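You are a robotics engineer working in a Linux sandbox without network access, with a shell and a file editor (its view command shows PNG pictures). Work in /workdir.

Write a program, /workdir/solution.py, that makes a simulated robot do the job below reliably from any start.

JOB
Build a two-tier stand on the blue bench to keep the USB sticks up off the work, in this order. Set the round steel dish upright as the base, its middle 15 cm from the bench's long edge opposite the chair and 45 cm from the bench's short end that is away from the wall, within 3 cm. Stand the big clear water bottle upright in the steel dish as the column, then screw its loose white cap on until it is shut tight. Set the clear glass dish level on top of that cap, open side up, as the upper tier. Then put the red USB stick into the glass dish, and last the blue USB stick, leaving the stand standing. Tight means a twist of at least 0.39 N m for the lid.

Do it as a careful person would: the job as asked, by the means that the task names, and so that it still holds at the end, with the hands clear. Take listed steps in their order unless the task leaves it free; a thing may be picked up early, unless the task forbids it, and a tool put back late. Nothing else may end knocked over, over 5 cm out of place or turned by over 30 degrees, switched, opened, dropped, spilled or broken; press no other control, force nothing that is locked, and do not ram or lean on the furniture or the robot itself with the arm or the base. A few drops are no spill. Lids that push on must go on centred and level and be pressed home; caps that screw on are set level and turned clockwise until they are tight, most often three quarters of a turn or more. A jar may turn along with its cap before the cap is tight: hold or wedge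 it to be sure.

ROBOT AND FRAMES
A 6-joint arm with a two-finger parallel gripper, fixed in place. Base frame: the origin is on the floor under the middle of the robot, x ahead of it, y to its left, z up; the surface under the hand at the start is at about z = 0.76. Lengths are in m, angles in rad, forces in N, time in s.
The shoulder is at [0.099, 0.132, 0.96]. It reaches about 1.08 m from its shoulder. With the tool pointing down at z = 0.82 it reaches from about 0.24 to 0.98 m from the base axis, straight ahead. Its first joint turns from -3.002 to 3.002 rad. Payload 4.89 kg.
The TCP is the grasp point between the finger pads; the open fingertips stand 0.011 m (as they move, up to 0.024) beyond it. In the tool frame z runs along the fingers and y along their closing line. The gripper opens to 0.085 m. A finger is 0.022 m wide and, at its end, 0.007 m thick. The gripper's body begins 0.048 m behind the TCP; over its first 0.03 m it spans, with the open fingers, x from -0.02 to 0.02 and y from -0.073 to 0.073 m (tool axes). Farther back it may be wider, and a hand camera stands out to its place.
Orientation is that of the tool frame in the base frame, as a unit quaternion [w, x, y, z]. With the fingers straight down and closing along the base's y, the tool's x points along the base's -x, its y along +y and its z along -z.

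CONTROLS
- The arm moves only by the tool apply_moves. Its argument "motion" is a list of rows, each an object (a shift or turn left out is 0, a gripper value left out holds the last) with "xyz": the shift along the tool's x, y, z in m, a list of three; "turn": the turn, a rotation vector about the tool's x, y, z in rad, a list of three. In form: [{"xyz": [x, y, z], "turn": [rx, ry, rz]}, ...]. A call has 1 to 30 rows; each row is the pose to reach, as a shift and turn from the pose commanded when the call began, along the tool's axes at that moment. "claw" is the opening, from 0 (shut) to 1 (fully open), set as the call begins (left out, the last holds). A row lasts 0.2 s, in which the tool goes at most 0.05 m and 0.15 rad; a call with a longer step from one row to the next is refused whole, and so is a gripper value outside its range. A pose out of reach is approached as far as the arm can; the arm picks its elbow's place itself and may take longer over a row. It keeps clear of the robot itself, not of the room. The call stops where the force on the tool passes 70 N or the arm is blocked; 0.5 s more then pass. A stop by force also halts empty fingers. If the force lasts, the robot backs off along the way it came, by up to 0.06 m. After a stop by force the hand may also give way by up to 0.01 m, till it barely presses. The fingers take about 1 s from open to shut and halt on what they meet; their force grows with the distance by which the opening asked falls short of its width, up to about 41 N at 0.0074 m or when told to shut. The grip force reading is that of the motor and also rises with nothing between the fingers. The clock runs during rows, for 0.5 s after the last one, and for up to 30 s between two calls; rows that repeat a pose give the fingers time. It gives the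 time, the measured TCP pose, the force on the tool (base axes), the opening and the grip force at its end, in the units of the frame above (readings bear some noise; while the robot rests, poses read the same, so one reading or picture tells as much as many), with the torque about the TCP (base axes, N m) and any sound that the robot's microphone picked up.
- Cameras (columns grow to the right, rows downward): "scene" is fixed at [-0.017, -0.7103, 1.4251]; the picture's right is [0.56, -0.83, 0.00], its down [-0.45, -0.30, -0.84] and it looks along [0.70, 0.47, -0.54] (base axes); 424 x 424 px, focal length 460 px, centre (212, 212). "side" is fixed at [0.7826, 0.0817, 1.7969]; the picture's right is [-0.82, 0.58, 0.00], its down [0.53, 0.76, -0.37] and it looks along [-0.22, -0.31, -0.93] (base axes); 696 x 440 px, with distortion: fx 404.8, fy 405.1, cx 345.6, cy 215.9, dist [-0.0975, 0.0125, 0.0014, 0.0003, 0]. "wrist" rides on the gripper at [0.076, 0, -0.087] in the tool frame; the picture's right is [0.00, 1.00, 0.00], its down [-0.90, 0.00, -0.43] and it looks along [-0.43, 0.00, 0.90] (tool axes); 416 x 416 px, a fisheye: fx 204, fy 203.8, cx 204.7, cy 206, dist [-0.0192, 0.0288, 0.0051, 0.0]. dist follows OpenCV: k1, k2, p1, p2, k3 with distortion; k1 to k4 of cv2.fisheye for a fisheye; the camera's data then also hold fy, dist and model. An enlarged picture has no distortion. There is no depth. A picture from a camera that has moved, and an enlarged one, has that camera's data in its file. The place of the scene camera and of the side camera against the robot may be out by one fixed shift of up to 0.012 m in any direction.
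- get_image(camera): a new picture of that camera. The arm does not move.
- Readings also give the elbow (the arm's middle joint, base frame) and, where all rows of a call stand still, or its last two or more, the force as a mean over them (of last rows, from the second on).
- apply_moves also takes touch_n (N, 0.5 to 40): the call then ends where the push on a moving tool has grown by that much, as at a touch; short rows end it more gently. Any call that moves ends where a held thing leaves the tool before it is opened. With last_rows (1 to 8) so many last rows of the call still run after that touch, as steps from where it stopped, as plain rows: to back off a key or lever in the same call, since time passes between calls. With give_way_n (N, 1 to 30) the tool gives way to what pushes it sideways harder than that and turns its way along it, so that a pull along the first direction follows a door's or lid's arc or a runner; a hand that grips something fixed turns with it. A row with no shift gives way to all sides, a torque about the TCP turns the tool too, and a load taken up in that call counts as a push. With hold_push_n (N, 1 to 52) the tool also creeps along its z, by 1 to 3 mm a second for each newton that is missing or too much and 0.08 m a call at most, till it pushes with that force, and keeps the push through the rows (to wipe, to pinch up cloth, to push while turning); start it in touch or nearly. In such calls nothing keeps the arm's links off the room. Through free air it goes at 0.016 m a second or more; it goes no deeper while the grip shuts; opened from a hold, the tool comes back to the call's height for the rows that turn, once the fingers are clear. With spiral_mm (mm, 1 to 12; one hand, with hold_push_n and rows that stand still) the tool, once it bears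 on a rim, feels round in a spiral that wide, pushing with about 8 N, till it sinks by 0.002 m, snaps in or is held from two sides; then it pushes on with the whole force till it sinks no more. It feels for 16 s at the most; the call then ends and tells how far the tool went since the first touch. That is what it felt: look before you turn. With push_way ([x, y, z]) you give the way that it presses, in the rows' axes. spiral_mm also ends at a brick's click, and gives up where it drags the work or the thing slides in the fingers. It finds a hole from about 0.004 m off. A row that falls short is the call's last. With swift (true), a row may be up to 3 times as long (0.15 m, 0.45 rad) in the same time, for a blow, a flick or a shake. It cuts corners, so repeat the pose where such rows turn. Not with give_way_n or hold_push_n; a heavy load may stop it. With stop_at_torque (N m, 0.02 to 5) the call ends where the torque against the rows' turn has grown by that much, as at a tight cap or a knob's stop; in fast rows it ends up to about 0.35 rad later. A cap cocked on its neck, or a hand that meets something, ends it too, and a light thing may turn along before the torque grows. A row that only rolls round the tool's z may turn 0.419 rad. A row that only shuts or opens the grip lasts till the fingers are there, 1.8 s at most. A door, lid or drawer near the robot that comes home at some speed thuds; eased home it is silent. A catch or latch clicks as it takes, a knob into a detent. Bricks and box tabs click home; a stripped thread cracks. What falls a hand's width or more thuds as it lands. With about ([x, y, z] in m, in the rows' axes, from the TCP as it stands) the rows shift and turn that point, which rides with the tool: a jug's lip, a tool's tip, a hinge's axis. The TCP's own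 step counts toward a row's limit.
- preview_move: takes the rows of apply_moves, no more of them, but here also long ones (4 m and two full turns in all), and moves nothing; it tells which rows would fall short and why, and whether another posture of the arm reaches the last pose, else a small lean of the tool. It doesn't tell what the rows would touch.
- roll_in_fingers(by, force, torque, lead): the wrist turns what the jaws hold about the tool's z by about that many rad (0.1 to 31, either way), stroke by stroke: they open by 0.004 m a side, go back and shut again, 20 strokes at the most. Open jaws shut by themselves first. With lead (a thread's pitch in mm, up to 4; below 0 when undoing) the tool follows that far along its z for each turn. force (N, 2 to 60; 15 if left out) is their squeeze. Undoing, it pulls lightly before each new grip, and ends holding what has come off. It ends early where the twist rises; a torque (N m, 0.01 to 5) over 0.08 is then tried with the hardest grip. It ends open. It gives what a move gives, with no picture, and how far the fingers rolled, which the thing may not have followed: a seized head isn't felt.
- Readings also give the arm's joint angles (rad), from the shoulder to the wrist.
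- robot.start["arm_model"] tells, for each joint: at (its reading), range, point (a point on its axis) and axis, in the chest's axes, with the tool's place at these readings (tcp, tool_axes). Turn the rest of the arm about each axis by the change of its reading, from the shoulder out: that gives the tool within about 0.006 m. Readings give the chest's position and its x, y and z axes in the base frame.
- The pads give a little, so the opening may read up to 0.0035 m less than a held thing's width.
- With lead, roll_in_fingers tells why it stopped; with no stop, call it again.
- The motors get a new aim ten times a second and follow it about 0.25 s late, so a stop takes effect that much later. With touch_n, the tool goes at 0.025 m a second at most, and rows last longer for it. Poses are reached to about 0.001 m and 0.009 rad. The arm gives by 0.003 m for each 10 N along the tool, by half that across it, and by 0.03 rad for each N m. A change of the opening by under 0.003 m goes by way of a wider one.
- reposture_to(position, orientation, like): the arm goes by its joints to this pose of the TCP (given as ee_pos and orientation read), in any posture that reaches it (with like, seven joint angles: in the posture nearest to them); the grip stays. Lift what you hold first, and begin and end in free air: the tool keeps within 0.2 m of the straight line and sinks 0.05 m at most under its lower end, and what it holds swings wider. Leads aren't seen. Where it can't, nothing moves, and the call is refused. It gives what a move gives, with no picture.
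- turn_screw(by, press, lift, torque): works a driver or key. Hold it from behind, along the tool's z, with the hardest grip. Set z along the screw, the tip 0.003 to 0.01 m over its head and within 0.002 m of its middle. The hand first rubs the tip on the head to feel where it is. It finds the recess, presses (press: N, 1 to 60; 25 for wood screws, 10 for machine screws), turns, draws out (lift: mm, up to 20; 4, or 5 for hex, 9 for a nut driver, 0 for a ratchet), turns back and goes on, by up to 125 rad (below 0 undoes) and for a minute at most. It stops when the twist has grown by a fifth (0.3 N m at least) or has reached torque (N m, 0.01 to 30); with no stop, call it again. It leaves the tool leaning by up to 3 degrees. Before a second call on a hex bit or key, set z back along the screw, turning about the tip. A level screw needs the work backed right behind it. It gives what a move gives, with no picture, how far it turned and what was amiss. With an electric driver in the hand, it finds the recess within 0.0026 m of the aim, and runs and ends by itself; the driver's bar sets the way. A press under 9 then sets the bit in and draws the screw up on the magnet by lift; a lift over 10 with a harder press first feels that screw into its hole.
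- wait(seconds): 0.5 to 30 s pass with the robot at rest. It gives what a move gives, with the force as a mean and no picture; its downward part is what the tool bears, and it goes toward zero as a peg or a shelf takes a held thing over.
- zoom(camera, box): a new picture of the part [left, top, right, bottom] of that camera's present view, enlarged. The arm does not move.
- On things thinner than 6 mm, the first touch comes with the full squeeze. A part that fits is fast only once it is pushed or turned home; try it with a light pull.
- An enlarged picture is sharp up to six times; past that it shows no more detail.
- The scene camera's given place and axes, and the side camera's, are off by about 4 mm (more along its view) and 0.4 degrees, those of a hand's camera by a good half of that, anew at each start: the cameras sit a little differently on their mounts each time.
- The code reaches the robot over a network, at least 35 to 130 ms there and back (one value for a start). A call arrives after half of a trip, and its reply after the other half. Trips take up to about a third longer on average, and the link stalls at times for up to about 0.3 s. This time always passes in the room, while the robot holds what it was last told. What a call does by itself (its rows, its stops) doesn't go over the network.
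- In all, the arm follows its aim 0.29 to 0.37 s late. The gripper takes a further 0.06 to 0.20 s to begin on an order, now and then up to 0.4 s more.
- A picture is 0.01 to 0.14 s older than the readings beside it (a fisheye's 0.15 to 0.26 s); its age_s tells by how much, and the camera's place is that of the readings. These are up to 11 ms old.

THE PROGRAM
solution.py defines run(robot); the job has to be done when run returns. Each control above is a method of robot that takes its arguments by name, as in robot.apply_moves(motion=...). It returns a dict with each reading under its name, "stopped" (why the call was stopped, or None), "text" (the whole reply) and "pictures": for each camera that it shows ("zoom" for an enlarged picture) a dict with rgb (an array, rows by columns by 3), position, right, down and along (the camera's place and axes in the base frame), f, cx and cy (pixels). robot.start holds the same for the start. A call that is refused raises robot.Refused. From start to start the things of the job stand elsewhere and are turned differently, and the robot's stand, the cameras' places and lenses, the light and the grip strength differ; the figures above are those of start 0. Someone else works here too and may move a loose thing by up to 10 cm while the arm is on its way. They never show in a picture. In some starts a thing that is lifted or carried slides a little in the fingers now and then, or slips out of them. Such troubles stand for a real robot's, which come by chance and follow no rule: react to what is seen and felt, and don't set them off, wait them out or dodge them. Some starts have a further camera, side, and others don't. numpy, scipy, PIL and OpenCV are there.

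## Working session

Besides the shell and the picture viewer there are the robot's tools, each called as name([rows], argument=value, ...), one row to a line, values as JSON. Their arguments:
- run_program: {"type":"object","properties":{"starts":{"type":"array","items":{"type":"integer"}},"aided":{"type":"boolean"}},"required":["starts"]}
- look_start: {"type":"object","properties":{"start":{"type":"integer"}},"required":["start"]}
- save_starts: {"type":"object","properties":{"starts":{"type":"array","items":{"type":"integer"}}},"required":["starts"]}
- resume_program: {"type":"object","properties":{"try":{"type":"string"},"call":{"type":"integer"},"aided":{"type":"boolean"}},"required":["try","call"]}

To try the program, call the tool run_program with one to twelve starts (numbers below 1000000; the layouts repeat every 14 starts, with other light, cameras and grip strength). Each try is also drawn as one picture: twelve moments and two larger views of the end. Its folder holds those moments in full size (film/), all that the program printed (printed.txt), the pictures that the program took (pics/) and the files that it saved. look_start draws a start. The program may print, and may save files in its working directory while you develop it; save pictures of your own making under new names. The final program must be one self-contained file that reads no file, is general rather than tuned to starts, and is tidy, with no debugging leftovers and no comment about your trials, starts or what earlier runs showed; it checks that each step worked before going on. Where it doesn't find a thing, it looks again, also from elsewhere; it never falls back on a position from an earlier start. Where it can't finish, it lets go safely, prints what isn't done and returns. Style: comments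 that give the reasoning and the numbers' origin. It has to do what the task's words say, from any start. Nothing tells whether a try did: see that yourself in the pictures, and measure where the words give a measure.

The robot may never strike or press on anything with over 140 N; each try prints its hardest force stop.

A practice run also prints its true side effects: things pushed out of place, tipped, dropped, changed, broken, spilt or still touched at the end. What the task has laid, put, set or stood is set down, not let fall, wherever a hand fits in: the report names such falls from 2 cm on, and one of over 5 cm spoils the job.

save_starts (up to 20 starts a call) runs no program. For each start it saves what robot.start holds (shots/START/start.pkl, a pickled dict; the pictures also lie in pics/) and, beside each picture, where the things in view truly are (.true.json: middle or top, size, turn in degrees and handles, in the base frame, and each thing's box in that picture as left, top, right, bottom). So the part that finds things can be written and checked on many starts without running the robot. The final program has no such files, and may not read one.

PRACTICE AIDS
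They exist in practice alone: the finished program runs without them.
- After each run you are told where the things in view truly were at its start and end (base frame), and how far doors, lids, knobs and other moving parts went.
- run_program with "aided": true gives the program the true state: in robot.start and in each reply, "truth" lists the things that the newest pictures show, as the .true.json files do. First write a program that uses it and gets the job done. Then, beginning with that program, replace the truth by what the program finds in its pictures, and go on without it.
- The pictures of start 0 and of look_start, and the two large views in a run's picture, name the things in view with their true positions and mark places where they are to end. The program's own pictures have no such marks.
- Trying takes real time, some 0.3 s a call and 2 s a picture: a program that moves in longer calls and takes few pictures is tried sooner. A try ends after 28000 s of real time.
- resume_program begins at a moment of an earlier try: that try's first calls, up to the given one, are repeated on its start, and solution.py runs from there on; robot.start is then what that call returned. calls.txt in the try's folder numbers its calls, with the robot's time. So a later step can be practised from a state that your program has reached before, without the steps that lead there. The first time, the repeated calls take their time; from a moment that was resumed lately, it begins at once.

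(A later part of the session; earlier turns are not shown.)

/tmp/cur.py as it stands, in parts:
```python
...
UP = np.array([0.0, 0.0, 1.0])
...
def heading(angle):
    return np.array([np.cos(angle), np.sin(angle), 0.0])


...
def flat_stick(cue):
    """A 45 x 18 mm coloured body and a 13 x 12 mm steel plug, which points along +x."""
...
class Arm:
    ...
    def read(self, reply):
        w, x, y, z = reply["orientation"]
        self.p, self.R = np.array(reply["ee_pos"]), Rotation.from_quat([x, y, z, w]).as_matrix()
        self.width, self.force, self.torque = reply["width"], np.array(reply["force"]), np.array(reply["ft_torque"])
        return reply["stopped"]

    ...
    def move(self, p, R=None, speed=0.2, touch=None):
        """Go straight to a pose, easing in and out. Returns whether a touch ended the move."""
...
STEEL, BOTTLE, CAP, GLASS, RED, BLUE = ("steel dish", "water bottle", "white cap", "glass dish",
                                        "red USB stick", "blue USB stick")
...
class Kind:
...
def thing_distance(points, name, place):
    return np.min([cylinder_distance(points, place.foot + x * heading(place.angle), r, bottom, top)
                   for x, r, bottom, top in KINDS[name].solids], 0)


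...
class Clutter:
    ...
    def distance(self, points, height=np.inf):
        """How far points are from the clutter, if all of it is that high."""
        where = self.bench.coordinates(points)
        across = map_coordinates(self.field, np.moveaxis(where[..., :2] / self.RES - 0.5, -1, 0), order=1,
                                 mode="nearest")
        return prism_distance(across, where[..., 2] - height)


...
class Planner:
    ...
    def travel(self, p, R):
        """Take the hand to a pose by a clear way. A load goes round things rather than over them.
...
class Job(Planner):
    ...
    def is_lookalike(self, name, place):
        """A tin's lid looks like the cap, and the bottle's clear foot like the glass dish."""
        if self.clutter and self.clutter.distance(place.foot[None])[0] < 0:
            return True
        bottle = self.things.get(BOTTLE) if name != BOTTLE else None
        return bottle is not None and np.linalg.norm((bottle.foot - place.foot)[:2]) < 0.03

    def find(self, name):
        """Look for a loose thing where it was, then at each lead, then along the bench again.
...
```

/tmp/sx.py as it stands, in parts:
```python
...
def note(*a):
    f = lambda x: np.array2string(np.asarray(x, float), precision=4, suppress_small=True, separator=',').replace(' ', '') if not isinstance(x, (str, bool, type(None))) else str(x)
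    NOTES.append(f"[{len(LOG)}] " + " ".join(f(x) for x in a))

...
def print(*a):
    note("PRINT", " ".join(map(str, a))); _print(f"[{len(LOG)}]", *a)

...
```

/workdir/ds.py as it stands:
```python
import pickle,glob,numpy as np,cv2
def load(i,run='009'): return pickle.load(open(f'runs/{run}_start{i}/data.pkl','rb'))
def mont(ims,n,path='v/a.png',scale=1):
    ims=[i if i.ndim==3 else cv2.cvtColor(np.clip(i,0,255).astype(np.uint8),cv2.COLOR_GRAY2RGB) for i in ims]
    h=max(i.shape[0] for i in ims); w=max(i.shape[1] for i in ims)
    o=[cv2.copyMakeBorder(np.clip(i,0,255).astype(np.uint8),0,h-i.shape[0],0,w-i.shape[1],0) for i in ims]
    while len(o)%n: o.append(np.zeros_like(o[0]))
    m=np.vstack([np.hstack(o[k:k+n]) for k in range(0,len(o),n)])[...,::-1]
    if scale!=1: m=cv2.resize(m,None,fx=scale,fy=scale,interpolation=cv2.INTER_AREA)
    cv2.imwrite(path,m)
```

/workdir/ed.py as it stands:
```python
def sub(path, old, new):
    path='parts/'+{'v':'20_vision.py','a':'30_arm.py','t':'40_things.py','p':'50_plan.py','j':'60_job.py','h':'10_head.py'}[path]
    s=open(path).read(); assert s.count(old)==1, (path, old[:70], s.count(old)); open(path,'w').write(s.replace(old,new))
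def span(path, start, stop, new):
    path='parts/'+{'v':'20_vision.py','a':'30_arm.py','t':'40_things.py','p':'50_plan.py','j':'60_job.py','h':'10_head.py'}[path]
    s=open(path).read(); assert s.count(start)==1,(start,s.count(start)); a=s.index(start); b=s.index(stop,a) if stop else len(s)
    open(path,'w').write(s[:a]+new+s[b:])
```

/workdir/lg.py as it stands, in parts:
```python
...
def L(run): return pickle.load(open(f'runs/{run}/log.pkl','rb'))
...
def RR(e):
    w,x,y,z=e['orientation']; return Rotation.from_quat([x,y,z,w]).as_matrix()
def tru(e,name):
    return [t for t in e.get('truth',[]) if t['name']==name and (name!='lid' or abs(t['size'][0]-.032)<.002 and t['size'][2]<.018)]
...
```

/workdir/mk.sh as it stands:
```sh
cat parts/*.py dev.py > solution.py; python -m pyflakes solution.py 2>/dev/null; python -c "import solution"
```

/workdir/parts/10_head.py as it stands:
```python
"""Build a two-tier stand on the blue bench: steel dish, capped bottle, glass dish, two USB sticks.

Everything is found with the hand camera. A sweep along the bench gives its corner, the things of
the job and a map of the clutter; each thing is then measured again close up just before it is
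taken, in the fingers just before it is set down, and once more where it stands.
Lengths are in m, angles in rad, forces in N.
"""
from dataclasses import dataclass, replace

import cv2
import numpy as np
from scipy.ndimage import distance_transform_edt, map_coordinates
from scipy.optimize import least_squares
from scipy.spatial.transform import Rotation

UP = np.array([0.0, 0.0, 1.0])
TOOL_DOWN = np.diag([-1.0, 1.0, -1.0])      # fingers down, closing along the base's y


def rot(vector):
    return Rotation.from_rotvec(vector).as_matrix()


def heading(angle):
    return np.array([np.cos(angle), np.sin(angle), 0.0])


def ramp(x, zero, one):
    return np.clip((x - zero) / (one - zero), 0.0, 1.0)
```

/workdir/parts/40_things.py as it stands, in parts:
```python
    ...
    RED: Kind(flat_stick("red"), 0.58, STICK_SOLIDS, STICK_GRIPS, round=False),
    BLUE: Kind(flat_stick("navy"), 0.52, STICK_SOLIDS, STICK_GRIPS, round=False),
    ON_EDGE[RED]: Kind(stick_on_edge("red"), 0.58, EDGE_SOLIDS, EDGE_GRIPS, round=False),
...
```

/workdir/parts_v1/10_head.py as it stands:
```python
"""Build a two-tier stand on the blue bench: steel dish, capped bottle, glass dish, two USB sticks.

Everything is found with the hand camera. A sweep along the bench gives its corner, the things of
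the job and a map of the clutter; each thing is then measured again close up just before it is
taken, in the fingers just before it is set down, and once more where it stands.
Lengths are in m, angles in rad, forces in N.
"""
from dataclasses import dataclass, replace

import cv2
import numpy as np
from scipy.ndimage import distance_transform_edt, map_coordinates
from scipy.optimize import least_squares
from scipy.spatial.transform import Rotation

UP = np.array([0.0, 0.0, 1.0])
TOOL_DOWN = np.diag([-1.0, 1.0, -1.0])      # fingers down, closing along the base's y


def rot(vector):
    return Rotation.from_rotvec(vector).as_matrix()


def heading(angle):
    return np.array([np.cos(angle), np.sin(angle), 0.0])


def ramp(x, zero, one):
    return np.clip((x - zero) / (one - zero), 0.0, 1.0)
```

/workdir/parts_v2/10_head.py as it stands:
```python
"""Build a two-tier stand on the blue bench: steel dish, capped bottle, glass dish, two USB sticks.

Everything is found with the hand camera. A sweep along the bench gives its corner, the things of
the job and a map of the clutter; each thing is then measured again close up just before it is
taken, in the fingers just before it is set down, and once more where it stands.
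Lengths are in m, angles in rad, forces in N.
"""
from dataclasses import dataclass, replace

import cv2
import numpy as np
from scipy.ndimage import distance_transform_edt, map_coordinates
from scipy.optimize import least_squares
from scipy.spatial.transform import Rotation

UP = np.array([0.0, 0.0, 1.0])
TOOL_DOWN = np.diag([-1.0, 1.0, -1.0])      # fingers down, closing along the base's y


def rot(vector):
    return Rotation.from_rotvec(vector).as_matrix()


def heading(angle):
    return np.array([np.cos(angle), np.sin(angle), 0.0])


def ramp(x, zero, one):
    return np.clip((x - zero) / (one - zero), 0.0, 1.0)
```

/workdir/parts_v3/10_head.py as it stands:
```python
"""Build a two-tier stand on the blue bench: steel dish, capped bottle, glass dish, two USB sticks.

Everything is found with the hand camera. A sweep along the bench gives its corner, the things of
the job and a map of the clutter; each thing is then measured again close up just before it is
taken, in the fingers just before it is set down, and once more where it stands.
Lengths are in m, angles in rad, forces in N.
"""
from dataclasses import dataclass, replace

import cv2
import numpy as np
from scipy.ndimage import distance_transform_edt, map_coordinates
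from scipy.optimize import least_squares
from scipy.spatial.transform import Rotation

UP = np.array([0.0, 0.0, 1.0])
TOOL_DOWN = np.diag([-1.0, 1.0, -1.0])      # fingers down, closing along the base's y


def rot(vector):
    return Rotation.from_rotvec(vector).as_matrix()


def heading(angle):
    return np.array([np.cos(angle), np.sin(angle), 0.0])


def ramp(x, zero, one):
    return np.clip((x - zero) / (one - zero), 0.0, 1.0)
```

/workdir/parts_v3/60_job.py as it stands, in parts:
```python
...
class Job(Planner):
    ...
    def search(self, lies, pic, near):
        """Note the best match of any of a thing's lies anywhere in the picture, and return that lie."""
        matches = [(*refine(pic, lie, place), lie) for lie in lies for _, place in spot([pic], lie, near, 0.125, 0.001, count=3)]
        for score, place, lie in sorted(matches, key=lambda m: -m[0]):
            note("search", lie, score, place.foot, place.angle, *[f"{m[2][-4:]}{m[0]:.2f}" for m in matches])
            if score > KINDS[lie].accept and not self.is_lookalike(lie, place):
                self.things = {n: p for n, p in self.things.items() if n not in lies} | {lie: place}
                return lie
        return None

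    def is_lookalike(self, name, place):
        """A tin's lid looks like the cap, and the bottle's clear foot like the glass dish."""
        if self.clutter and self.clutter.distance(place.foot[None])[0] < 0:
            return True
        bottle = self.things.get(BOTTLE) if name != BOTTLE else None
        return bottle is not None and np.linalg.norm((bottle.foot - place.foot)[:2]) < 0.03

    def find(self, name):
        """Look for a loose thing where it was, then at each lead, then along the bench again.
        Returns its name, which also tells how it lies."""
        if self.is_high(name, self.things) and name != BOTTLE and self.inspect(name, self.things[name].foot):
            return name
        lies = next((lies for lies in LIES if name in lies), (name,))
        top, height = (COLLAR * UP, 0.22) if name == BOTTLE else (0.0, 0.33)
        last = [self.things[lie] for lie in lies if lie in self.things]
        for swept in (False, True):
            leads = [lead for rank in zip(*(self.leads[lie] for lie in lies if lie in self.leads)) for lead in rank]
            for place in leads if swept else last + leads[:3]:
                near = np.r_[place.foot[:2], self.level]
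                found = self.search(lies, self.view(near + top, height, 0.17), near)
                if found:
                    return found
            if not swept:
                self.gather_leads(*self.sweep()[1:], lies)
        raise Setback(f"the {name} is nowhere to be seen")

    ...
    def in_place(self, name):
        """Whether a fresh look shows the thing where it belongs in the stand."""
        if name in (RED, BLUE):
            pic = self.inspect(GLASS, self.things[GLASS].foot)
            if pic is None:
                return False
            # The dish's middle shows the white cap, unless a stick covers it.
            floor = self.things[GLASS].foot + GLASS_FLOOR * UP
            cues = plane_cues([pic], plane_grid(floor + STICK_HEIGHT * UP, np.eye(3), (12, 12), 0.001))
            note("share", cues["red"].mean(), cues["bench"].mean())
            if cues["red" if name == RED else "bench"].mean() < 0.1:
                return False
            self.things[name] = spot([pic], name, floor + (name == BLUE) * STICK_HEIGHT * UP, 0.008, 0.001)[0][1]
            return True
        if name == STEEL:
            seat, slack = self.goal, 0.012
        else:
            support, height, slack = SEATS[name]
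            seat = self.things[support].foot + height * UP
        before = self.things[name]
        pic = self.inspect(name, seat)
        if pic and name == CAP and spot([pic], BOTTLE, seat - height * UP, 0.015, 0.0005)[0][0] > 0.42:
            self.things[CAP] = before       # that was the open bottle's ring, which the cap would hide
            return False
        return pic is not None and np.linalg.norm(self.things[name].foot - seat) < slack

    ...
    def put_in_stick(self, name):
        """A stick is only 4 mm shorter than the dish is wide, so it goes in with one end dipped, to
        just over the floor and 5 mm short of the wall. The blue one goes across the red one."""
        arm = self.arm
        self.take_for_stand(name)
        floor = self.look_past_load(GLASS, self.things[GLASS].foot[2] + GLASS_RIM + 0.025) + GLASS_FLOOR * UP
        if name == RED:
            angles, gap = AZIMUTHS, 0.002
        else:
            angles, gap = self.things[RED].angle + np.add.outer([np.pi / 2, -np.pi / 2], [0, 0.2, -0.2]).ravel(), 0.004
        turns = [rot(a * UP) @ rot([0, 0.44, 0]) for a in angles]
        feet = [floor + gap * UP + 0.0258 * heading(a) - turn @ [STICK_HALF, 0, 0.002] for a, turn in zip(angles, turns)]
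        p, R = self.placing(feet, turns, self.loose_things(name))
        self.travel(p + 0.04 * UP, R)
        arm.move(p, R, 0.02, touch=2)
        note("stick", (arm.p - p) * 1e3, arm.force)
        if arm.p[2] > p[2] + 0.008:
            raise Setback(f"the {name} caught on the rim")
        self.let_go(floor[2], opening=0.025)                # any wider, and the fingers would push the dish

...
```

View /workdir/v/a.png

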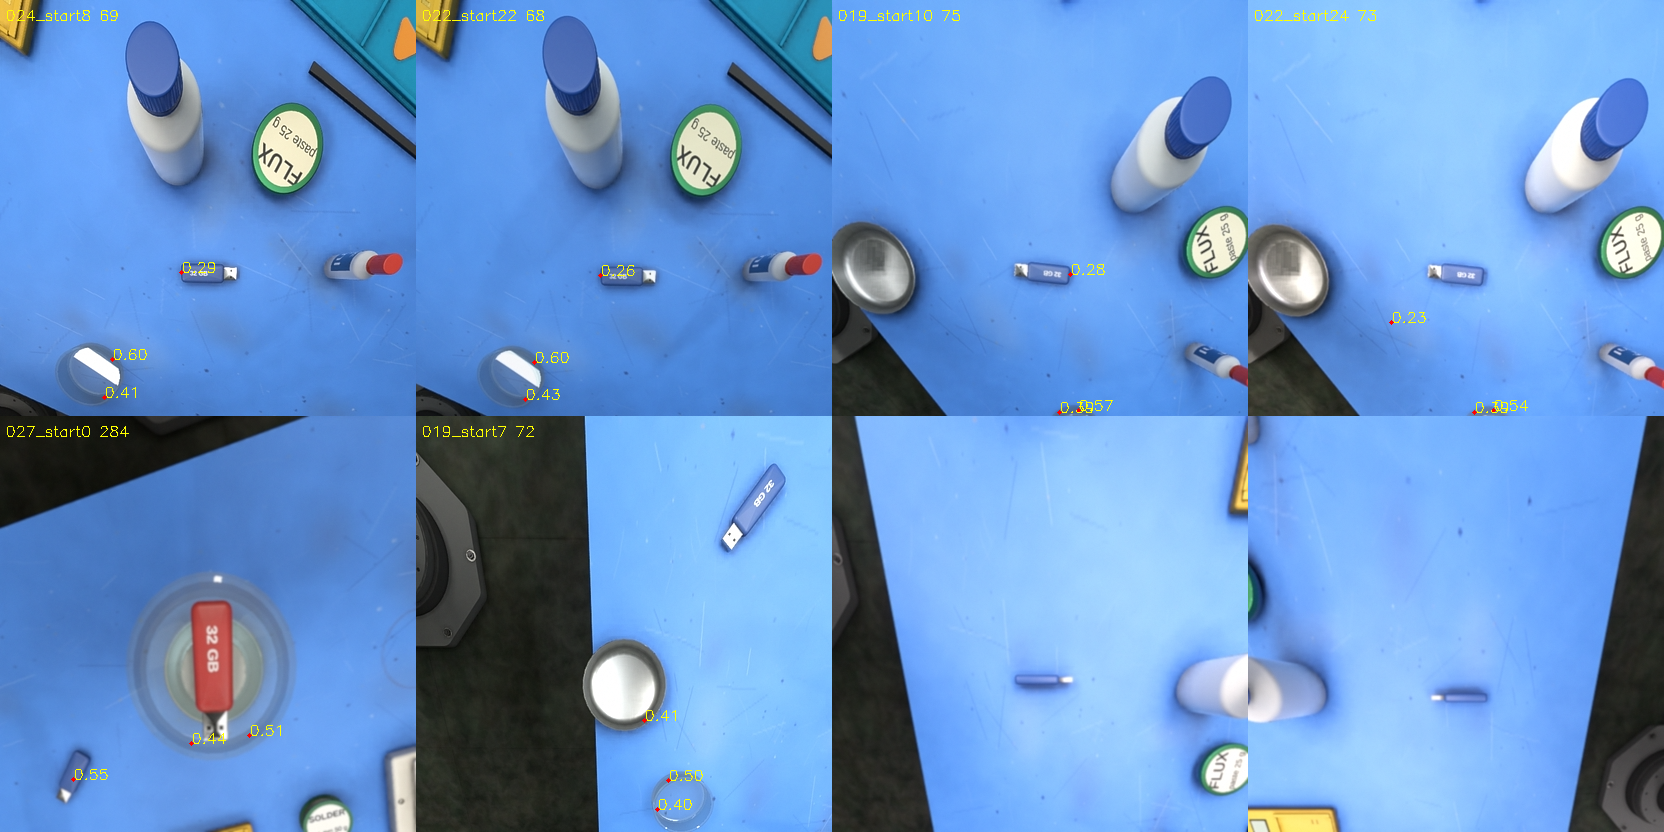

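```bash
cd /workdir && python - <<'EOF'
from ed import *
span('j','    def is_lookalike(self, name, place):','    def find(self, name):','''    def is_lookalike(self, lies, place):
        """A tin's lid looks like the cap, the bottle's clear foot like the glass dish, and that
        dish's rim like the blue stick on its edge. So a match on something else doesn't count."""
        point = place.foot[None] + 0.005 * UP
        others = {} if BOTTLE in lies else {n: p for n, p in self.things.items() if n not in lies}
        return (any(thing_distance(point, *other)[0] < 0.003 for other in others.items())
                or self.clutter is not None and self.clutter.distance(point)[0] < 0)

''')
sub('j','not self.is_lookalike(lie, place)','not self.is_lookalike(lies, place)')
sub('t','BLUE: Kind(flat_stick("navy"), 0.52','BLUE: Kind(flat_stick("navy"), 0.55')
sub('j','''            if cues["red" if name == RED else "bench"].mean() < 0.1:
                return False
''','''            # Measured: the top stick covers 0.5 to 0.7 of it, and the red one 0.15 from under the blue.
            if cues["red"].mean() < 0.1 or name == BLUE and cues["bluish"].mean() < 0.3:
                return False
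''')
sub('j','note("share", cues["red"].mean(), cues["bench"].mean())','note("share", cues["red"].mean(), cues["bluish"].mean())')
EOF
sh mk.sh; python -c "import solution"
```

```text
(no output)
```

run_program(starts=[32,33,34,35,36,37,38,39,40,41,44,45], aided=true)

```text
start 32: the program ran to its end; ended at 469 s after 256 calls; force stops 0; side effects: none; picture: runs/028_start32/film.png
truly, at the start (base frame, m): steel parts dish middle [0.742, -0.086, 0.768], turned 48.0 degrees; bare bench strip top [0.79, -0.6, 0.76], turned 90.0 degrees; distilled water bottle middle [0.693, 0.098, 0.854], turned -71.0 degrees; glass dish middle [0.823, -0.626, 0.775], turned -104.0 degrees; lid middle [0.77, 0.17, 0.768], turned 90.0 degrees; usb stick middle [0.691, 0.246, 0.764], turned 82.0 degrees; usb stick middle [0.829, -0.342, 0.764], turned -8.0 degrees
truly, at the end (base frame, m): steel parts dish middle [0.809, -0.096, 0.768], turned 47.0 degrees; bare bench strip top [0.79, -0.6, 0.76], turned 90.0 degrees; distilled water bottle middle [0.808, -0.098, 0.858], turned -43.0 degrees; glass dish middle [0.809, -0.098, 0.97], turned -89.0 degrees; lid middle [0.808, -0.098, 0.947], turned -81.0 degrees; usb stick middle [0.809, -0.097, 0.964], turned 44.0 degrees; usb stick middle [0.808, -0.098, 0.973], turned -56.0 degrees
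truly, parts that move: battery test button slides from 0 (shut) to 2 (open) mm: -0 at the start, -0 to -0 on the way, -0 at the end; soldering station dial turns from 0 (shut) to 240 (open) degrees: 0 at the start, 0 to 0 on the way, 0 at the end; soldering station power switch turns from -12 (shut) to 12 (open) degrees: -12 at the start, -12 to -12 on the way, -12 at the end; straight tweezers leg turns from 0 (shut) to 2 (open) degrees: -0 at the start, -0 to -0 on the way, -0 at the end
[256] The stand is built.

start 33: the program ran to its end; ended at 504 s after 274 calls; force stops 0; side effects: none; picture: runs/028_start33/film.png
truly, at the start (base frame, m): steel parts dish middle [0.693, -0.499, 0.768], turned 177.0 degrees; bare bench strip top [0.79, -0.65, 0.76], turned 90.0 degrees; distilled water bottle middle [0.872, -0.032, 0.854], turned 166.0 degrees; glass dish middle [0.785, -0.637, 0.775], turned 81.0 degrees; lid middle [0.77, 0.12, 0.768], turned 90.0 degrees; usb stick middle [0.744, -0.031, 0.764], turned 79.0 degrees; usb stick middle [0.883, -0.174, 0.764], turned 96.0 degrees
truly, at the end (base frame, m): steel parts dish middle [0.808, -0.146, 0.768], turned -170.0 degrees; bare bench strip top [0.79, -0.65, 0.76], turned 90.0 degrees; distilled water bottle middle [0.809, -0.15, 0.858], turned 175.0 degrees; glass dish middle [0.808, -0.15, 0.97], turned 97.0 degrees; lid middle [0.809, -0.15, 0.947], turned -129.0 degrees; usb stick middle [0.808, -0.15, 0.964], turned 150.0 degrees; usb stick middle [0.809, -0.15, 0.973], turned 48.0 degrees
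truly, parts that move: battery test button slides from 0 (shut) to 2 (open) mm: -0 at the start, -0 to -0 on the way, -0 at the end; soldering station dial turns from 0 (shut) to 240 (open) degrees: 0 at the start, 0 to 0 on the way, 0 at the end; soldering station power switch turns from -12 (shut) to 12 (open) degrees: -12 at the start, -12 to -12 on the way, -12 at the end; straight tweezers leg turns from 0 (shut) to 2 (open) degrees: -0 at the start, -0 to -0 on the way, -0 at the end
[274] The stand is built.

start 34: the program ran to its end; ended at 466 s after 253 calls; force stops 0; side effects: none; picture: runs/028_start34/film.png
truly, at the start (base frame, m): steel parts dish middle [0.697, -0.175, 0.768], turned 111.0 degrees; bare bench strip top [0.74, -0.55, 0.76], turned 90.0 degrees; distilled water bottle middle [0.84, 0.08, 0.854], turned 17.0 degrees; glass dish middle [0.678, -0.388, 0.775], turned -20.0 degrees; lid middle [0.72, 0.22, 0.768], turned 90.0 degrees; usb stick middle [0.764, 0.206, 0.764], turned 78.0 degrees; usb stick middle [0.853, -0.187, 0.764], turned 1.0 degrees
truly, at the end (base frame, m): steel parts dish middle [0.758, -0.045, 0.768], turned 125.0 degrees; bare bench strip top [0.74, -0.55, 0.76], turned 90.0 degrees; distilled water bottle middle [0.758, -0.048, 0.858], turned -28.0 degrees; glass dish middle [0.759, -0.049, 0.97], turned -35.0 degrees; lid middle [0.758, -0.048, 0.947], turned -65.0 degrees; usb stick middle [0.759, -0.048, 0.964], turned 29.0 degrees; usb stick middle [0.758, -0.05, 0.973], turned -51.0 degrees
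truly, parts that move: battery test button slides from 0 (shut) to 2 (open) mm: -0 at the start, -0 to -0 on the way, -0 at the end; soldering station dial turns from 0 (shut) to 240 (open) degrees: 0 at the start, 0 to 0 on the way, 0 at the end; soldering station power switch turns from -12 (shut) to 12 (open) degrees: -12 at the start, -12 to -12 on the way, -12 at the end; straight tweezers leg turns from 0 (shut) to 2 (open) degrees: -0 at the start, -0 to -0 on the way, -0 at the end
[253] The stand is built.

start 35: the program ran to its end; ended at 513 s after 276 calls; force stops 0; side effects: none; picture: runs/028_start35/film.png
truly, at the start (base frame, m): steel parts dish middle [0.642, -0.335, 0.768], turned 1.0 degrees; bare bench strip top [0.74, -0.6, 0.76], turned 90.0 degrees; distilled water bottle middle [0.711, 0.013, 0.854], turned 8.0 degrees; glass dish middle [0.71, -0.458, 0.775], turned -92.0 degrees; lid middle [0.72, 0.17, 0.768], turned 90.0 degrees; usb stick middle [0.636, 0.039, 0.764], turned -73.0 degrees; usb stick middle [0.748, -0.199, 0.764], turned -129.0 degrees
truly, at the end (base frame, m): steel parts dish middle [0.76, -0.098, 0.768], turned 15.0 degrees; bare bench strip top [0.74, -0.6, 0.76], turned 90.0 degrees; distilled water bottle middle [0.761, -0.099, 0.858], turned -42.0 degrees; glass dish middle [0.762, -0.1, 0.97], turned -138.0 degrees; lid middle [0.761, -0.099, 0.947], turned -68.0 degrees; usb stick middle [0.763, -0.1, 0.964], turned -46.0 degrees; usb stick middle [0.762, -0.1, 0.973], turned -148.0 degrees
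truly, parts that move: soldering station dial turns from 0 (shut) to 240 (open) degrees: 0 at the start, 0 to 0 on the way, 0 at the end; battery test button slides from 0 (shut) to 2 (open) mm: -0 at the start, -0 to -0 on the way, -0 at the end; straight tweezers leg turns from 0 (shut) to 2 (open) degrees: -0 at the start, -0 to -0 on the way, -0 at the end; soldering station power switch turns from -12 (shut) to 12 (open) degrees: -12 at the start, -12 to -12 on the way, -12 at the end
[276] The stand is built.

start 36: the program ran to its end; ended at 479 s after 260 calls; force stops 0; side effects: none; picture: runs/028_start36/film.png
truly, at the start (base frame, m): steel parts dish middle [0.792, -0.121, 0.768], turned -123.0 degrees; bare bench strip top [0.74, -0.6, 0.76], turned 90.0 degrees; distilled water bottle middle [0.824, 0.012, 0.854], turned 72.0 degrees; glass dish middle [0.688, -0.343, 0.775], turned 16.0 degrees; lid middle [0.72, 0.17, 0.768], turned 90.0 degrees; usb stick middle [0.69, 0.24, 0.764], turned 104.0 degrees; usb stick middle [0.849, -0.409, 0.764], turned -61.0 degrees
truly, at the end (base frame, m): steel parts dish middle [0.76, -0.097, 0.768], turned -125.0 degrees; bare bench strip top [0.74, -0.6, 0.76], turned 90.0 degrees; distilled water bottle middle [0.76, -0.098, 0.858], turned 94.0 degrees; glass dish middle [0.761, -0.099, 0.97], turned 17.0 degrees; lid middle [0.76, -0.098, 0.947], turned -12.0 degrees; usb stick middle [0.761, -0.1, 0.964], turned 165.0 degrees; usb stick middle [0.761, -0.099, 0.973], turned -93.0 degrees
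truly, parts that move: soldering station dial turns from 0 (shut) to 240 (open) degrees: 0 at the start, 0 to 0 on the way, 0 at the end; battery test button slides from 0 (shut) to 2 (open) mm: -0 at the start, -0 to -0 on the way, -0 at the end; soldering station power switch turns from -12 (shut) to 12 (open) degrees: -12 at the start, -12 to -12 on the way, -12 at the end; straight tweezers leg turns from 0 (shut) to 2 (open) degrees: -0 at the start, -0 to -0 on the way, -0 at the end
[260] The stand is built.

start 37: the program ran to its end; ended at 539 s after 290 calls; force stops 0; side effects: none; picture: runs/028_start37/film.png
truly, at the start (base frame, m): steel parts dish middle [0.669, -0.365, 0.768], turned 6.0 degrees; bare bench strip top [0.74, -0.6, 0.76], turned 90.0 degrees; distilled water bottle middle [0.738, 0.011, 0.854], turned -123.0 degrees; glass dish middle [0.814, -0.645, 0.775], turned 175.0 degrees; lid middle [0.72, 0.17, 0.768], turned 90.0 degrees; usb stick middle [0.648, -0.1, 0.764], turned -72.0 degrees; usb stick middle [0.688, -0.127, 0.764], turned 92.0 degrees
truly, at the end (base frame, m): steel parts dish middle [0.759, -0.097, 0.768], turned 34.0 degrees; bare bench strip top [0.74, -0.6, 0.76], turned 90.0 degrees; distilled water bottle middle [0.761, -0.099, 0.858], turned -163.0 degrees; glass dish middle [0.762, -0.1, 0.97], turned 175.0 degrees; lid middle [0.761, -0.099, 0.947], turned -74.0 degrees; usb stick middle [0.762, -0.1, 0.964], turned -29.0 degrees; usb stick middle [0.763, -0.1, 0.973], turned 49.0 degrees
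truly, parts that move: soldering station dial turns from 0 (shut) to 240 (open) degrees: 0 at the start, 0 to 0 on the way, 0 at the end; battery test button slides from 0 (shut) to 2 (open) mm: -0 at the start, -0 to -0 on the way, -0 at the end; soldering station power switch turns from -12 (shut) to 12 (open) degrees: -12 at the start, -12 to -12 on the way, -12 at the end; straight tweezers leg turns from 0 (shut) to 2 (open) degrees: -0 at the start, -0 to -0 on the way, -0 at the end
[290] The stand is built.

start 38: the program ran to its end; ended at 519 s after 287 calls; force stops 0; side effects: none; picture: runs/028_start38/film.png
truly, at the start (base frame, m): steel parts dish middle [0.607, -0.27, 0.768], turned -117.0 degrees; bare bench strip top [0.69, -0.6, 0.76], turned 90.0 degrees; distilled water bottle middle [0.784, 0.223, 0.854], turned 46.0 degrees; glass dish middle [0.697, -0.54, 0.775], turned 48.0 degrees; lid middle [0.67, 0.17, 0.768], turned 90.0 degrees; usb stick middle [0.715, 0.133, 0.764], turned -91.0 degrees; usb stick middle [0.755, -0.357, 0.764], turned 144.0 degrees
truly, at the end (base frame, m): steel parts dish middle [0.71, -0.099, 0.768], turned -104.0 degrees; bare bench strip top [0.69, -0.6, 0.76], turned 90.0 degrees; distilled water bottle middle [0.71, -0.101, 0.858], turned 56.0 degrees; glass dish middle [0.712, -0.102, 0.97], turned 33.0 degrees; lid middle [0.71, -0.101, 0.947], turned -74.0 degrees; usb stick middle [0.713, -0.102, 0.964], turned -15.0 degrees; usb stick middle [0.713, -0.104, 0.979], turned 91.0 degrees
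truly, parts that move: soldering station dial turns from 0 (shut) to 240 (open) degrees: 0 at the start, 0 to 0 on the way, 0 at the end; soldering station power switch turns from -12 (shut) to 12 (open) degrees: -12 at the start, -12 to -12 on the way, -12 at the end; battery test button slides from 0 (shut) to 2 (open) mm: -0 at the start, -0 to -0 on the way, -0 at the end; straight tweezers leg turns from 0 (shut) to 2 (open) degrees: -0 at the start, -0 to -0 on the way, -0 at the end
[96] set the steel dish as the base: it slipped out of the fingers
[287] The stand is built.

start 39: the program ran to its end; ended at 562 s after 307 calls; force stops 0; side effects: none; picture: runs/028_start39/film.png
truly, at the start (base frame, m): steel parts dish middle [0.751, -0.337, 0.768], turned 85.0 degrees; bare bench strip top [0.74, -0.65, 0.76], turned 90.0 degrees; distilled water bottle middle [0.823, 0.126, 0.854], turned 138.0 degrees; glass dish middle [0.85, -0.534, 0.775], turned 4.0 degrees; lid middle [0.72, 0.12, 0.768], turned 90.0 degrees; usb stick middle [0.66, 0.111, 0.764], turned -66.0 degrees; usb stick middle [0.734, -0.236, 0.764], turned -172.0 degrees
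truly, at the end (base frame, m): steel parts dish middle [0.758, -0.147, 0.768], turned 82.0 degrees; bare bench strip top [0.74, -0.65, 0.76], turned 90.0 degrees; distilled water bottle middle [0.762, -0.148, 0.858], turned 136.0 degrees; glass dish middle [0.762, -0.149, 0.97], turned -7.0 degrees; lid middle [0.762, -0.148, 0.947], turned -111.0 degrees; usb stick middle [0.763, -0.149, 0.964], turned -30.0 degrees; usb stick middle [0.761, -0.148, 0.973], turned -132.0 degrees
truly, parts that move: soldering station dial turns from 0 (shut) to 240 (open) degrees: 0 at the start, 0 to 0 on the way, 0 at the end; battery test button slides from 0 (shut) to 2 (open) mm: -0 at the start, -0 to -0 on the way, -0 at the end; soldering station power switch turns from -12 (shut) to 12 (open) degrees: -12 at the start, -12 to -12 on the way, -12 at the end; straight tweezers leg turns from 0 (shut) to 2 (open) degrees: -0 at the start, -0 to -0 on the way, -0 at the end
[123] stand the bottle in it: it slipped out of the fingers
[169] screw the cap on: it slipped out of the fingers
[307] The stand is built.

start 40: the program ran to its end; ended at 456 s after 258 calls; force stops 0; side effects: none; picture: runs/028_start40/film.png
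truly, at the start (base frame, m): steel parts dish middle [0.725, -0.171, 0.768], turned 121.0 degrees; bare bench strip top [0.74, -0.55, 0.76], turned 90.0 degrees; distilled water bottle middle [0.792, 0.152, 0.854], turned -119.0 degrees; glass dish middle [0.8, -0.589, 0.775], turned -34.0 degrees; lid middle [0.72, 0.22, 0.768], turned 90.0 degrees; usb stick middle [0.63, -0.037, 0.764], turned -68.0 degrees; usb stick middle [0.849, -0.189, 0.764], turned 146.0 degrees
truly, at the end (base frame, m): steel parts dish middle [0.76, -0.048, 0.768], turned 135.0 degrees; bare bench strip top [0.74, -0.55, 0.76], turned 90.0 degrees; distilled water bottle middle [0.761, -0.05, 0.858], turned -159.0 degrees; glass dish middle [0.76, -0.05, 0.97], turned -19.0 degrees; lid middle [0.761, -0.05, 0.947], turned -104.0 degrees; usb stick middle [0.762, -0.049, 0.964], turned -36.0 degrees; usb stick middle [0.761, -0.05, 0.973], turned -137.0 degrees
truly, parts that move: battery test button slides from 0 (shut) to 2 (open) mm: -0 at the start, -0 to -0 on the way, -0 at the end; soldering station dial turns from 0 (shut) to 240 (open) degrees: 0 at the start, 0 to 0 on the way, 0 at the end; soldering station power switch turns from -12 (shut) to 12 (open) degrees: -12 at the start, -12 to -12 on the way, -12 at the end; straight tweezers leg turns from 0 (shut) to 2 (open) degrees: -0 at the start, -0 to -0 on the way, -0 at the end
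[258] The stand is built.

start 41: the program ran to its end; ended at 540 s after 292 calls; force stops 0; side effects: none; picture: runs/028_start41/film.png
truly, at the start (base frame, m): steel parts dish middle [0.833, -0.332, 0.768], turned 97.0 degrees; bare bench strip top [0.74, -0.6, 0.76], turned 90.0 degrees; distilled water bottle middle [0.651, 0.225, 0.854], turned -1.0 degrees; glass dish middle [0.728, -0.557, 0.775], turned 169.0 degrees; lid middle [0.72, 0.17, 0.768], turned 90.0 degrees; usb stick middle [0.633, 0.017, 0.764], turned 68.0 degrees; usb stick middle [0.67, -0.12, 0.764], turned 158.0 degrees
truly, at the end (base frame, m): steel parts dish middle [0.756, -0.096, 0.768], turned 97.0 degrees; bare bench strip top [0.74, -0.6, 0.76], turned 90.0 degrees; distilled water bottle middle [0.757, -0.098, 0.858], turned -48.0 degrees; glass dish middle [0.758, -0.098, 0.97], turned 153.0 degrees; lid middle [0.757, -0.098, 0.947], turned -66.0 degrees; usb stick middle [0.758, -0.098, 0.964], turned 150.0 degrees; usb stick middle [0.759, -0.098, 0.973], turned -132.0 degrees
truly, parts that move: soldering station dial turns from 0 (shut) to 240 (open) degrees: 0 at the start, 0 to 0 on the way, 0 at the end; battery test button slides from 0 (shut) to 2 (open) mm: -0 at the start, -0 to -0 on the way, -0 at the end; soldering station power switch turns from -12 (shut) to 12 (open) degrees: -12 at the start, -12 to -12 on the way, -12 at the end; straight tweezers leg turns from 0 (shut) to 2 (open) degrees: -0 at the start, -0 to -0 on the way, -0 at the end
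[292] The stand is built.

start 44: the program ran to its end; ended at 494 s after 264 calls; force stops 0; side effects: none; picture: runs/028_start44/film.png
truly, at the start (base frame, m): steel parts dish middle [0.754, -0.15, 0.768], turned -166.0 degrees; bare bench strip top [0.74, -0.55, 0.76], turned 90.0 degrees; distilled water bottle middle [0.732, 0.083, 0.854], turned 102.0 degrees; glass dish middle [0.753, -0.595, 0.775], turned -179.0 degrees; lid middle [0.72, 0.22, 0.768], turned 90.0 degrees; usb stick middle [0.631, -0.007, 0.764], turned -42.0 degrees; usb stick middle [0.801, -0.281, 0.764], turned 57.0 degrees
truly, at the end (base frame, m): steel parts dish middle [0.759, -0.049, 0.768], turned -152.0 degrees; bare bench strip top [0.74, -0.55, 0.76], turned 90.0 degrees; distilled water bottle middle [0.762, -0.048, 0.858], turned 64.0 degrees; glass dish middle [0.763, -0.048, 0.97], turned -148.0 degrees; lid middle [0.762, -0.048, 0.947], turned -88.0 degrees; usb stick middle [0.763, -0.049, 0.964], turned -15.0 degrees; usb stick middle [0.763, -0.048, 0.973], turned 92.0 degrees
truly, parts that move: battery test button slides from 0 (shut) to 2 (open) mm: -0 at the start, -0 to -0 on the way, -0 at the end; soldering station dial turns from 0 (shut) to 240 (open) degrees: 0 at the start, 0 to 0 on the way, 0 at the end; soldering station power switch turns from -12 (shut) to 12 (open) degrees: -12 at the start, -12 to -12 on the way, -12 at the end; straight tweezers leg turns from 0 (shut) to 2 (open) degrees: -0 at the start, -0 to -0 on the way, -0 at the end
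[264] The stand is built.

start 45: the program ran to its end; ended at 504 s after 271 calls; force stops 0; side effects: none; picture: runs/028_start45/film.png
truly, at the start (base frame, m): steel parts dish middle [0.881, -0.128, 0.768], turned -165.0 degrees; bare bench strip top [0.79, -0.6, 0.76], turned 90.0 degrees; distilled water bottle middle [0.871, 0.114, 0.854], turned -161.0 degrees; glass dish middle [0.811, -0.583, 0.775], turned 172.0 degrees; lid middle [0.77, 0.17, 0.768], turned 90.0 degrees; usb stick middle [0.719, -0.108, 0.764], turned 70.0 degrees; usb stick middle [0.896, -0.255, 0.764], turned 85.0 degrees
truly, at the end (base frame, m): steel parts dish middle [0.808, -0.097, 0.768], turned -165.0 degrees; bare bench strip top [0.79, -0.6, 0.76], turned 90.0 degrees; distilled water bottle middle [0.808, -0.098, 0.858], turned -139.0 degrees; glass dish middle [0.81, -0.098, 0.97], turned -173.0 degrees; lid middle [0.808, -0.098, 0.947], turned -86.0 degrees; usb stick middle [0.809, -0.098, 0.964], turned 165.0 degrees; usb stick middle [0.81, -0.098, 0.973], turned 87.0 degrees
truly, parts that move: battery test button slides from 0 (shut) to 2 (open) mm: -0 at the start, -0 to -0 on the way, -0 at the end; soldering station dial turns from 0 (shut) to 240 (open) degrees: 0 at the start, 0 to 0 on the way, 0 at the end; soldering station power switch turns from -12 (shut) to 12 (open) degrees: -12 at the start, -12 to -12 on the way, -12 at the end; straight tweezers leg turns from 0 (shut) to 2 (open) degrees: -0 at the start, -0 to -0 on the way, -0 at the end
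[271] The stand is built.
```

```bash
cd /workdir; tail -12 runs/028_start38/notes.txt; for s in 32 33 34 35 36 37 38 39 40 41 44 45; do echo -n "$s: "; grep -E "seated after|screwed" runs/028_start$s/notes.txt | cut -d' ' -f2-4 | tr '\n' ' '; grep twist runs/028_start$s/notes.txt | sed 's/.*,\([-0-9.]*\)\]$/\1/' | tr '\n' ' '; echo; done; python lg.py 028_start38 pics 270 276 283 287
```

```text
[257] search blue USB stick 0.7604 [0.755,-0.3576,0.7599] 2.4777 tick0.76 tick0.49 tick0.31 edge0.49 edge0.47 edge0.27
[257] grasp blue USB stick 0.1749 0.
[261] measure blue USB stick 0.836 [0.7555,-0.357,0.7599] 2.5266
[264] shut blue USB stick 0.0178
[265] route [0.7553,-0.3572,0.0396] [0.7553,-0.3572,0.0496] [0.7349,-0.2375,0.0496] [0.7349,-0.2375,0.2846] [0.7827,-0.1425,0.2846] [0.7827,-0.1425,0.2746] 223.
[274] measure glass dish 0.8521 [0.7124,-0.1023,0.9554] 0.
[276] in hand blue USB stick 0.3652 [2.7534,-0.1836,-0.] 0.0178
[276] route [0.7819,-0.1438,0.2753] [0.7819,-0.1438,0.2953] [0.7123,-0.096,0.2953] [0.7123,-0.096,0.2766] 2.
[280] stick [0.4275,-0.0942,1.7315] [-0.3,0.2,1.6]
[285] measure glass dish 0.8489 [0.7129,-0.1018,0.9554] 0.
[285] share 0.141 0.7418
[287] PRINT The stand is built.
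32: seated after 0. screwed True 4.6302 0.02 0.01 0.01 0.02 0. 0.31 0.47 0.51 0.46 0.49 
33: seated after 0. screwed True 4.6888 0.04 -0.01 0.02 0. 0.33 0.45 0.42 0.46 0.6 
34: seated after 0. screwed True 4.7581 -0.01 0. 0.03 0.01 0.37 0.47 0.46 0.46 
35: seated after 1. screwed True 4.641 0. -0.01 -0.02 0.02 0.33 0.43 0.5 0.46 0.47 
36: seated after 0. screwed True 4.6364 0. -0.01 0. -0.01 0.41 0.44 0.51 0.5 
37: seated after 0. screwed True 4.6697 0.01 -0.02 0.02 0. 0.3 0.52 0.5 0.52 
38: seated after 1. screwed True 4.8984 0.03 -0.02 0.02 -0.02 0.38 0.44 0.47 0.52 
39: seated after 0. screwed True 4.709 -0.05 0.02 0.03 -0.05 0.4 0.52 0.47 0.48 
40: seated after 1. screwed True 4.772 0.02 0.04 -0.02 0. 0.32 0.48 0.47 0.46 0.46 
41: seated after 4. screwed True 4.5149 -0.02 0.01 0.01 -0.01 0.31 0.51 0.45 0.55 
44: seated after 2. screwed True 4.7584 0.03 0. 0. 0.01 0.33 0.44 0.46 0.5 0.52 
45: seated after 0. screwed True 4.6098 -0.01 0.01 0.01 -0.01 0.01 0.33 0.45 0.45 0.53 
```

View /workdir/v/a.png

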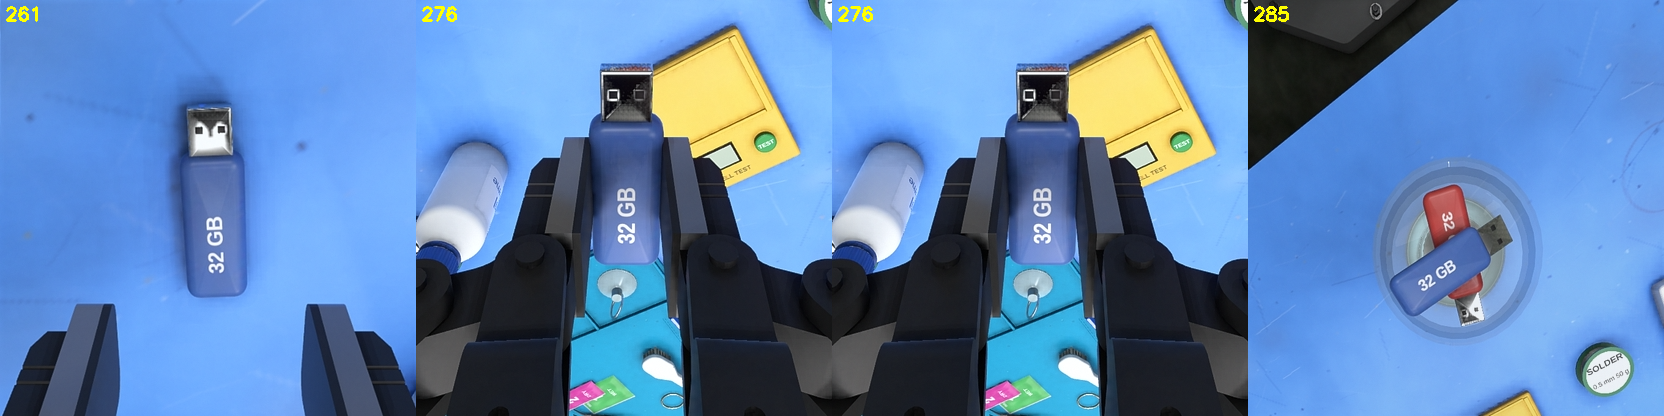

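```bash
cd /workdir && cat > t15.py <<'EOF'
import sys,glob,os,re,numpy as np
from lg import L,tru,RR
np.set_printoptions(linewidth=200,precision=1,suppress=True)
for run in sorted(os.path.basename(d) for d in glob.glob('runs/028_*')+glob.glob('runs/022_*')):
    N=open(f'runs/{run}/notes.txt').read().splitlines(); D=None
    for l in N:
        if 'in hand' in l and 'USB' in l:
            D=D or L(run)['log']; k=int(l[1:l.index(']')]); e=D[k-1]; mv=[x for x in D[:k] if 'ee_pos' in x][-1]
            ts=sorted(tru(e,'usb stick'),key=lambda t:np.linalg.norm(np.array(t['centre'])-mv['ee_pos']))
            t=ts[0]; rel=RR(mv).T@(np.array(t['centre'])-mv['ee_pos'])*1e3
            k2=[int(x[1:x.index(']')]) for x in N if 'share' in x and int(x[1:x.index(']')])>k]
            fin=[(x['centre'][2],x['tilt']) for x in tru(D[k2[0]-1],'usb stick') if x['centre'][2]>.9] if k2 else None
            print(run,l.split()[3],l.split()[6],l.split()[7],'rel',rel,'tilt',t['tilt'],'toolpitch %.0f'%np.degrees(np.arccos(-RR(mv)[2,2])),fin)
EOF
python t15.py
```

```text
022_start20 red 0.9037 [-0.3069,0.0231,0.] rel [ 1.5  0.3 21.1] tilt 0 toolpitch 0 [(0.964, 0)]
022_start20 blue 0.542 [0.0005,-0.0431,-0.] rel [-0.5 -0.1 23.2] tilt 0 toolpitch 8 [(0.964, 0), (0.973, 0)]
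022_start21 red 0.8739 [0.2198,-0.0984,0.] rel [ 0.6 -0.5 22.3] tilt 1 toolpitch 0 [(0.964, 0)]
022_start21 blue 0.5652 [-1.2079,0.0641,0.] rel [ 0.1 -0.1 20.4] tilt 0 toolpitch 0 [(0.964, 0), (0.973, 0)]
022_start24 red 0.831 [0.9859,-0.0979,0.] rel [-0.  -0.3 21.1] tilt 0 toolpitch 0 [(0.964, 0)]
022_start24 blue 0.3756 [-1.5102,0.3952,0.] rel [-0.8 -0.3 23.1] tilt 0 toolpitch 0 [(0.964, 0), (0.973, 0)]
022_start25 red 0.8362 [2.4412,0.0689,-0.] rel [-0.7  0.5 19.8] tilt 0 toolpitch 0 [(0.964, 0)]
022_start25 blue 0.5856 [-1.71,0.3046,-0.] rel [ 0.1 -0.1 20.9] tilt 0 toolpitch 0 [(0.964, 0), (0.973, 0)]
022_start26 red 0.8253 [0.6847,0.1073,-0.] rel [-0.8  0.  22. ] tilt 1 toolpitch 0 [(0.964, 0)]
022_start26 blue 0.4451 [2.0936,0.2715,0.] rel [ 2.1  0.2 23.8] tilt 0 toolpitch 8 [(0.964, 0), (0.973, 0)]
022_start27 red 0.8992 [-0.2122,0.0699,-0.] rel [ 1.2 -0.4 22.1] tilt 0 toolpitch 0 [(0.964, 0)]
022_start27 blue 0.578 [-0.5787,0.4173,0.] rel [ 0.2 -0.2 20.2] tilt 1 toolpitch 0 [(0.964, 0), (0.973, 0)]
022_start28 red 0.8383 [-0.3594,-0.1687,0.] rel [ 1.  -0.4 20. ] tilt 1 toolpitch 0 [(0.964, 0)]
022_start28 blue 0.5453 [-0.0164,0.0684,0.] rel [ 0.7 -0.3 20.4] tilt 0 toolpitch 0 [(0.964, 0), (0.973, 0)]
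022_start29 red 0.7232 [-1.2283,-0.1683,-0.] rel [ 0.5  0.3 21.8] tilt 0 toolpitch 0 [(0.964, 0)]
022_start29 blue 0.5469 [-0.6669,0.2347,-0.] rel [ 1.3 -0.4 21.5] tilt 0 toolpitch 0 [(0.964, 0), (0.973, 0)]
022_start30 red 0.8644 [0.0188,0.0624,-0.] rel [ 0.2  0.5 21.2] tilt 0 toolpitch 1 [(0.964, 0)]
022_start30 blue 0.5275 [-0.2131,0.1397,0.] rel [ 0.8 -0.5 21.3] tilt 0 toolpitch 0 [(0.964, 0), (0.973, 0)]
022_start31 red 0.779 [-1.8627,-0.0808,0.] rel [-0.1 -0.4 21.2] tilt 0 toolpitch 0 [(0.964, 0)]
022_start31 blue 0.5882 [-0.0538,-0.0751,0.] rel [ 0.6  0.4 22.8] tilt 0 toolpitch 8 [(0.964, 0), (0.973, 0)]
028_start32 red 0.8756 [2.2619,-0.0502,-0.] rel [-1.5  0.4 20.5] tilt 0 toolpitch 0 [(0.964, 0)]
028_start32 blue 0.6195 [0.2395,-0.0883,0.] rel [ 0.7  0.4 22.2] tilt 0 toolpitch 0 [(0.964, 0), (0.973, 0)]
028_start33 red 0.7875 [0.0448,-0.0621,0.] rel [ 0.8  0.4 22.6] tilt 0 toolpitch 0 [(0.964, 0)]
028_start33 blue 0.5778 [-0.1558,-0.0091,0.] rel [ 1.4  0.1 20.9] tilt 1 toolpitch 0 [(0.964, 0), (0.973, 0)]
028_start34 red 0.8812 [1.279,0.1088,0.] rel [-0.3 -0.1 21. ] tilt 0 toolpitch 0 [(0.964, 0)]
028_start34 blue 0.698 [-1.2704,0.073,-0.] rel [-1.   0.1 23.5] tilt 0 toolpitch 8 [(0.964, 0), (0.973, 0)]
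028_start35 red 0.8694 [-0.4506,-0.1739,0.] rel [-0.   0.3 23. ] tilt 2 toolpitch 0 [(0.964, 0)]
028_start35 blue 0.6877 [-0.5293,0.3273,0.] rel [ 0.1  0.2 21.2] tilt 0 toolpitch 0 [(0.964, 0), (0.973, 0)]
028_start36 red 0.7067 [-0.4533,0.0701,-0.] rel [ 0.8  0.3 20.6] tilt 0 toolpitch 0 [(0.964, 0)]
028_start36 blue 0.7498 [0.0332,-0.0244,0.] rel [ 0.5 -0.4 19.7] tilt 0 toolpitch 0 [(0.964, 0), (0.973, 0)]
028_start37 red 0.8348 [-0.4423,0.238,-0.] rel [ 1.   0.2 20. ] tilt 0 toolpitch 0 [(0.964, 0)]
028_start37 blue 0.5188 [-1.0435,0.213,0.] rel [ 2.   0.3 19.8] tilt 0 toolpitch 0 [(0.964, 0), (0.973, 0)]
028_start38 red 0.8789 [-0.5289,-0.0166,0.] rel [ 0.6 -0.2 19.7] tilt 0 toolpitch 0 [(0.964, 0)]
028_start38 blue 0.3652 [2.7534,-0.1836,-0.] rel [ 1.3  0.2 21.3] tilt 1 toolpitch 0 [(0.964, 0), (0.979, 23)]
028_start39 red 0.8413 [1.1027,0.0403,0.] rel [ 0.   0.1 20.6] tilt 0 toolpitch 0 [(0.964, 0)]
028_start39 blue 0.5347 [-0.8632,0.0452,0.] rel [ 0.9  0.  21.7] tilt 0 toolpitch 0 [(0.964, 0), (0.973, 0)]
028_start40 red 0.8514 [0.7081,0.0396,0.] rel [-0.1  0.  20.8] tilt 0 toolpitch 0 [(0.964, 0)]
028_start40 blue 0.5773 [-0.6231,0.3348,-0.] rel [-1.6 -0.4 22.5] tilt 0 toolpitch 8 [(0.964, 0), (0.973, 0)]
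028_start41 red 0.7584 [-1.6042,-0.0029,0.] rel [-0.6 -0.2 19.8] tilt 0 toolpitch 0 [(0.964, 0)]
028_start41 blue 0.6106 [-1.8057,0.52,-0.] rel [ 0.3  0.4 21.3] tilt 0 toolpitch 0 [(0.964, 0), (0.973, 0)]
028_start44 red 0.7942 [1.3153,0.1172,-0.] rel [-1.1  0.2 20.3] tilt 0 toolpitch 0 [(0.964, 0)]
028_start44 blue 0.6101 [-0.2474,0.1657,0.] rel [ 0.7 -0.  21.7] tilt 0 toolpitch 0 [(0.964, 0), (0.973, 0)]
028_start45 red 0.7723 [-0.6045,0.0782,0.] rel [ 0.7 -0.1 20.4] tilt 0 toolpitch 0 [(0.964, 0)]
028_start45 blue 0.5929 [-0.5083,0.1304,0.] rel [-2.1 -0.3 22. ] tilt 0 toolpitch 8 [(0.964, 0), (0.973, 0)]
```

```bash
cd /workdir && python - <<'EOF'
from ed import *
sub('j','''        """A stick is only 4 mm shorter than the dish is wide, so it goes in with one end dipped, to
        just over the floor and 5 mm short of the wall. The blue one goes across the red one."""''','''        """A stick is only 4 mm shorter than the dish is wide, so it goes in with its plug dipped. The
        plug passes the rim with 6 mm to spare and ends just over the floor, 3 mm from the wall, which
        lets the tail drop inside too. The blue stick goes across the red one."""''')
sub('j','0.0258 * heading(a)','0.0275 * heading(a)')
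sub('j','''        self.travel(p + 0.04 * UP, R)
        arm.move(p, R, 0.02, touch=2)
''','''        plug = R @ self.load[1].R[0] * [1, 1, 0]
        self.travel(p + 0.04 * UP - 0.0045 * plug, R)
        arm.move(p, R, 0.02, touch=2)
''')
EOF
sh mk.sh; python -c "import solution"
```

```text
(no output)
```

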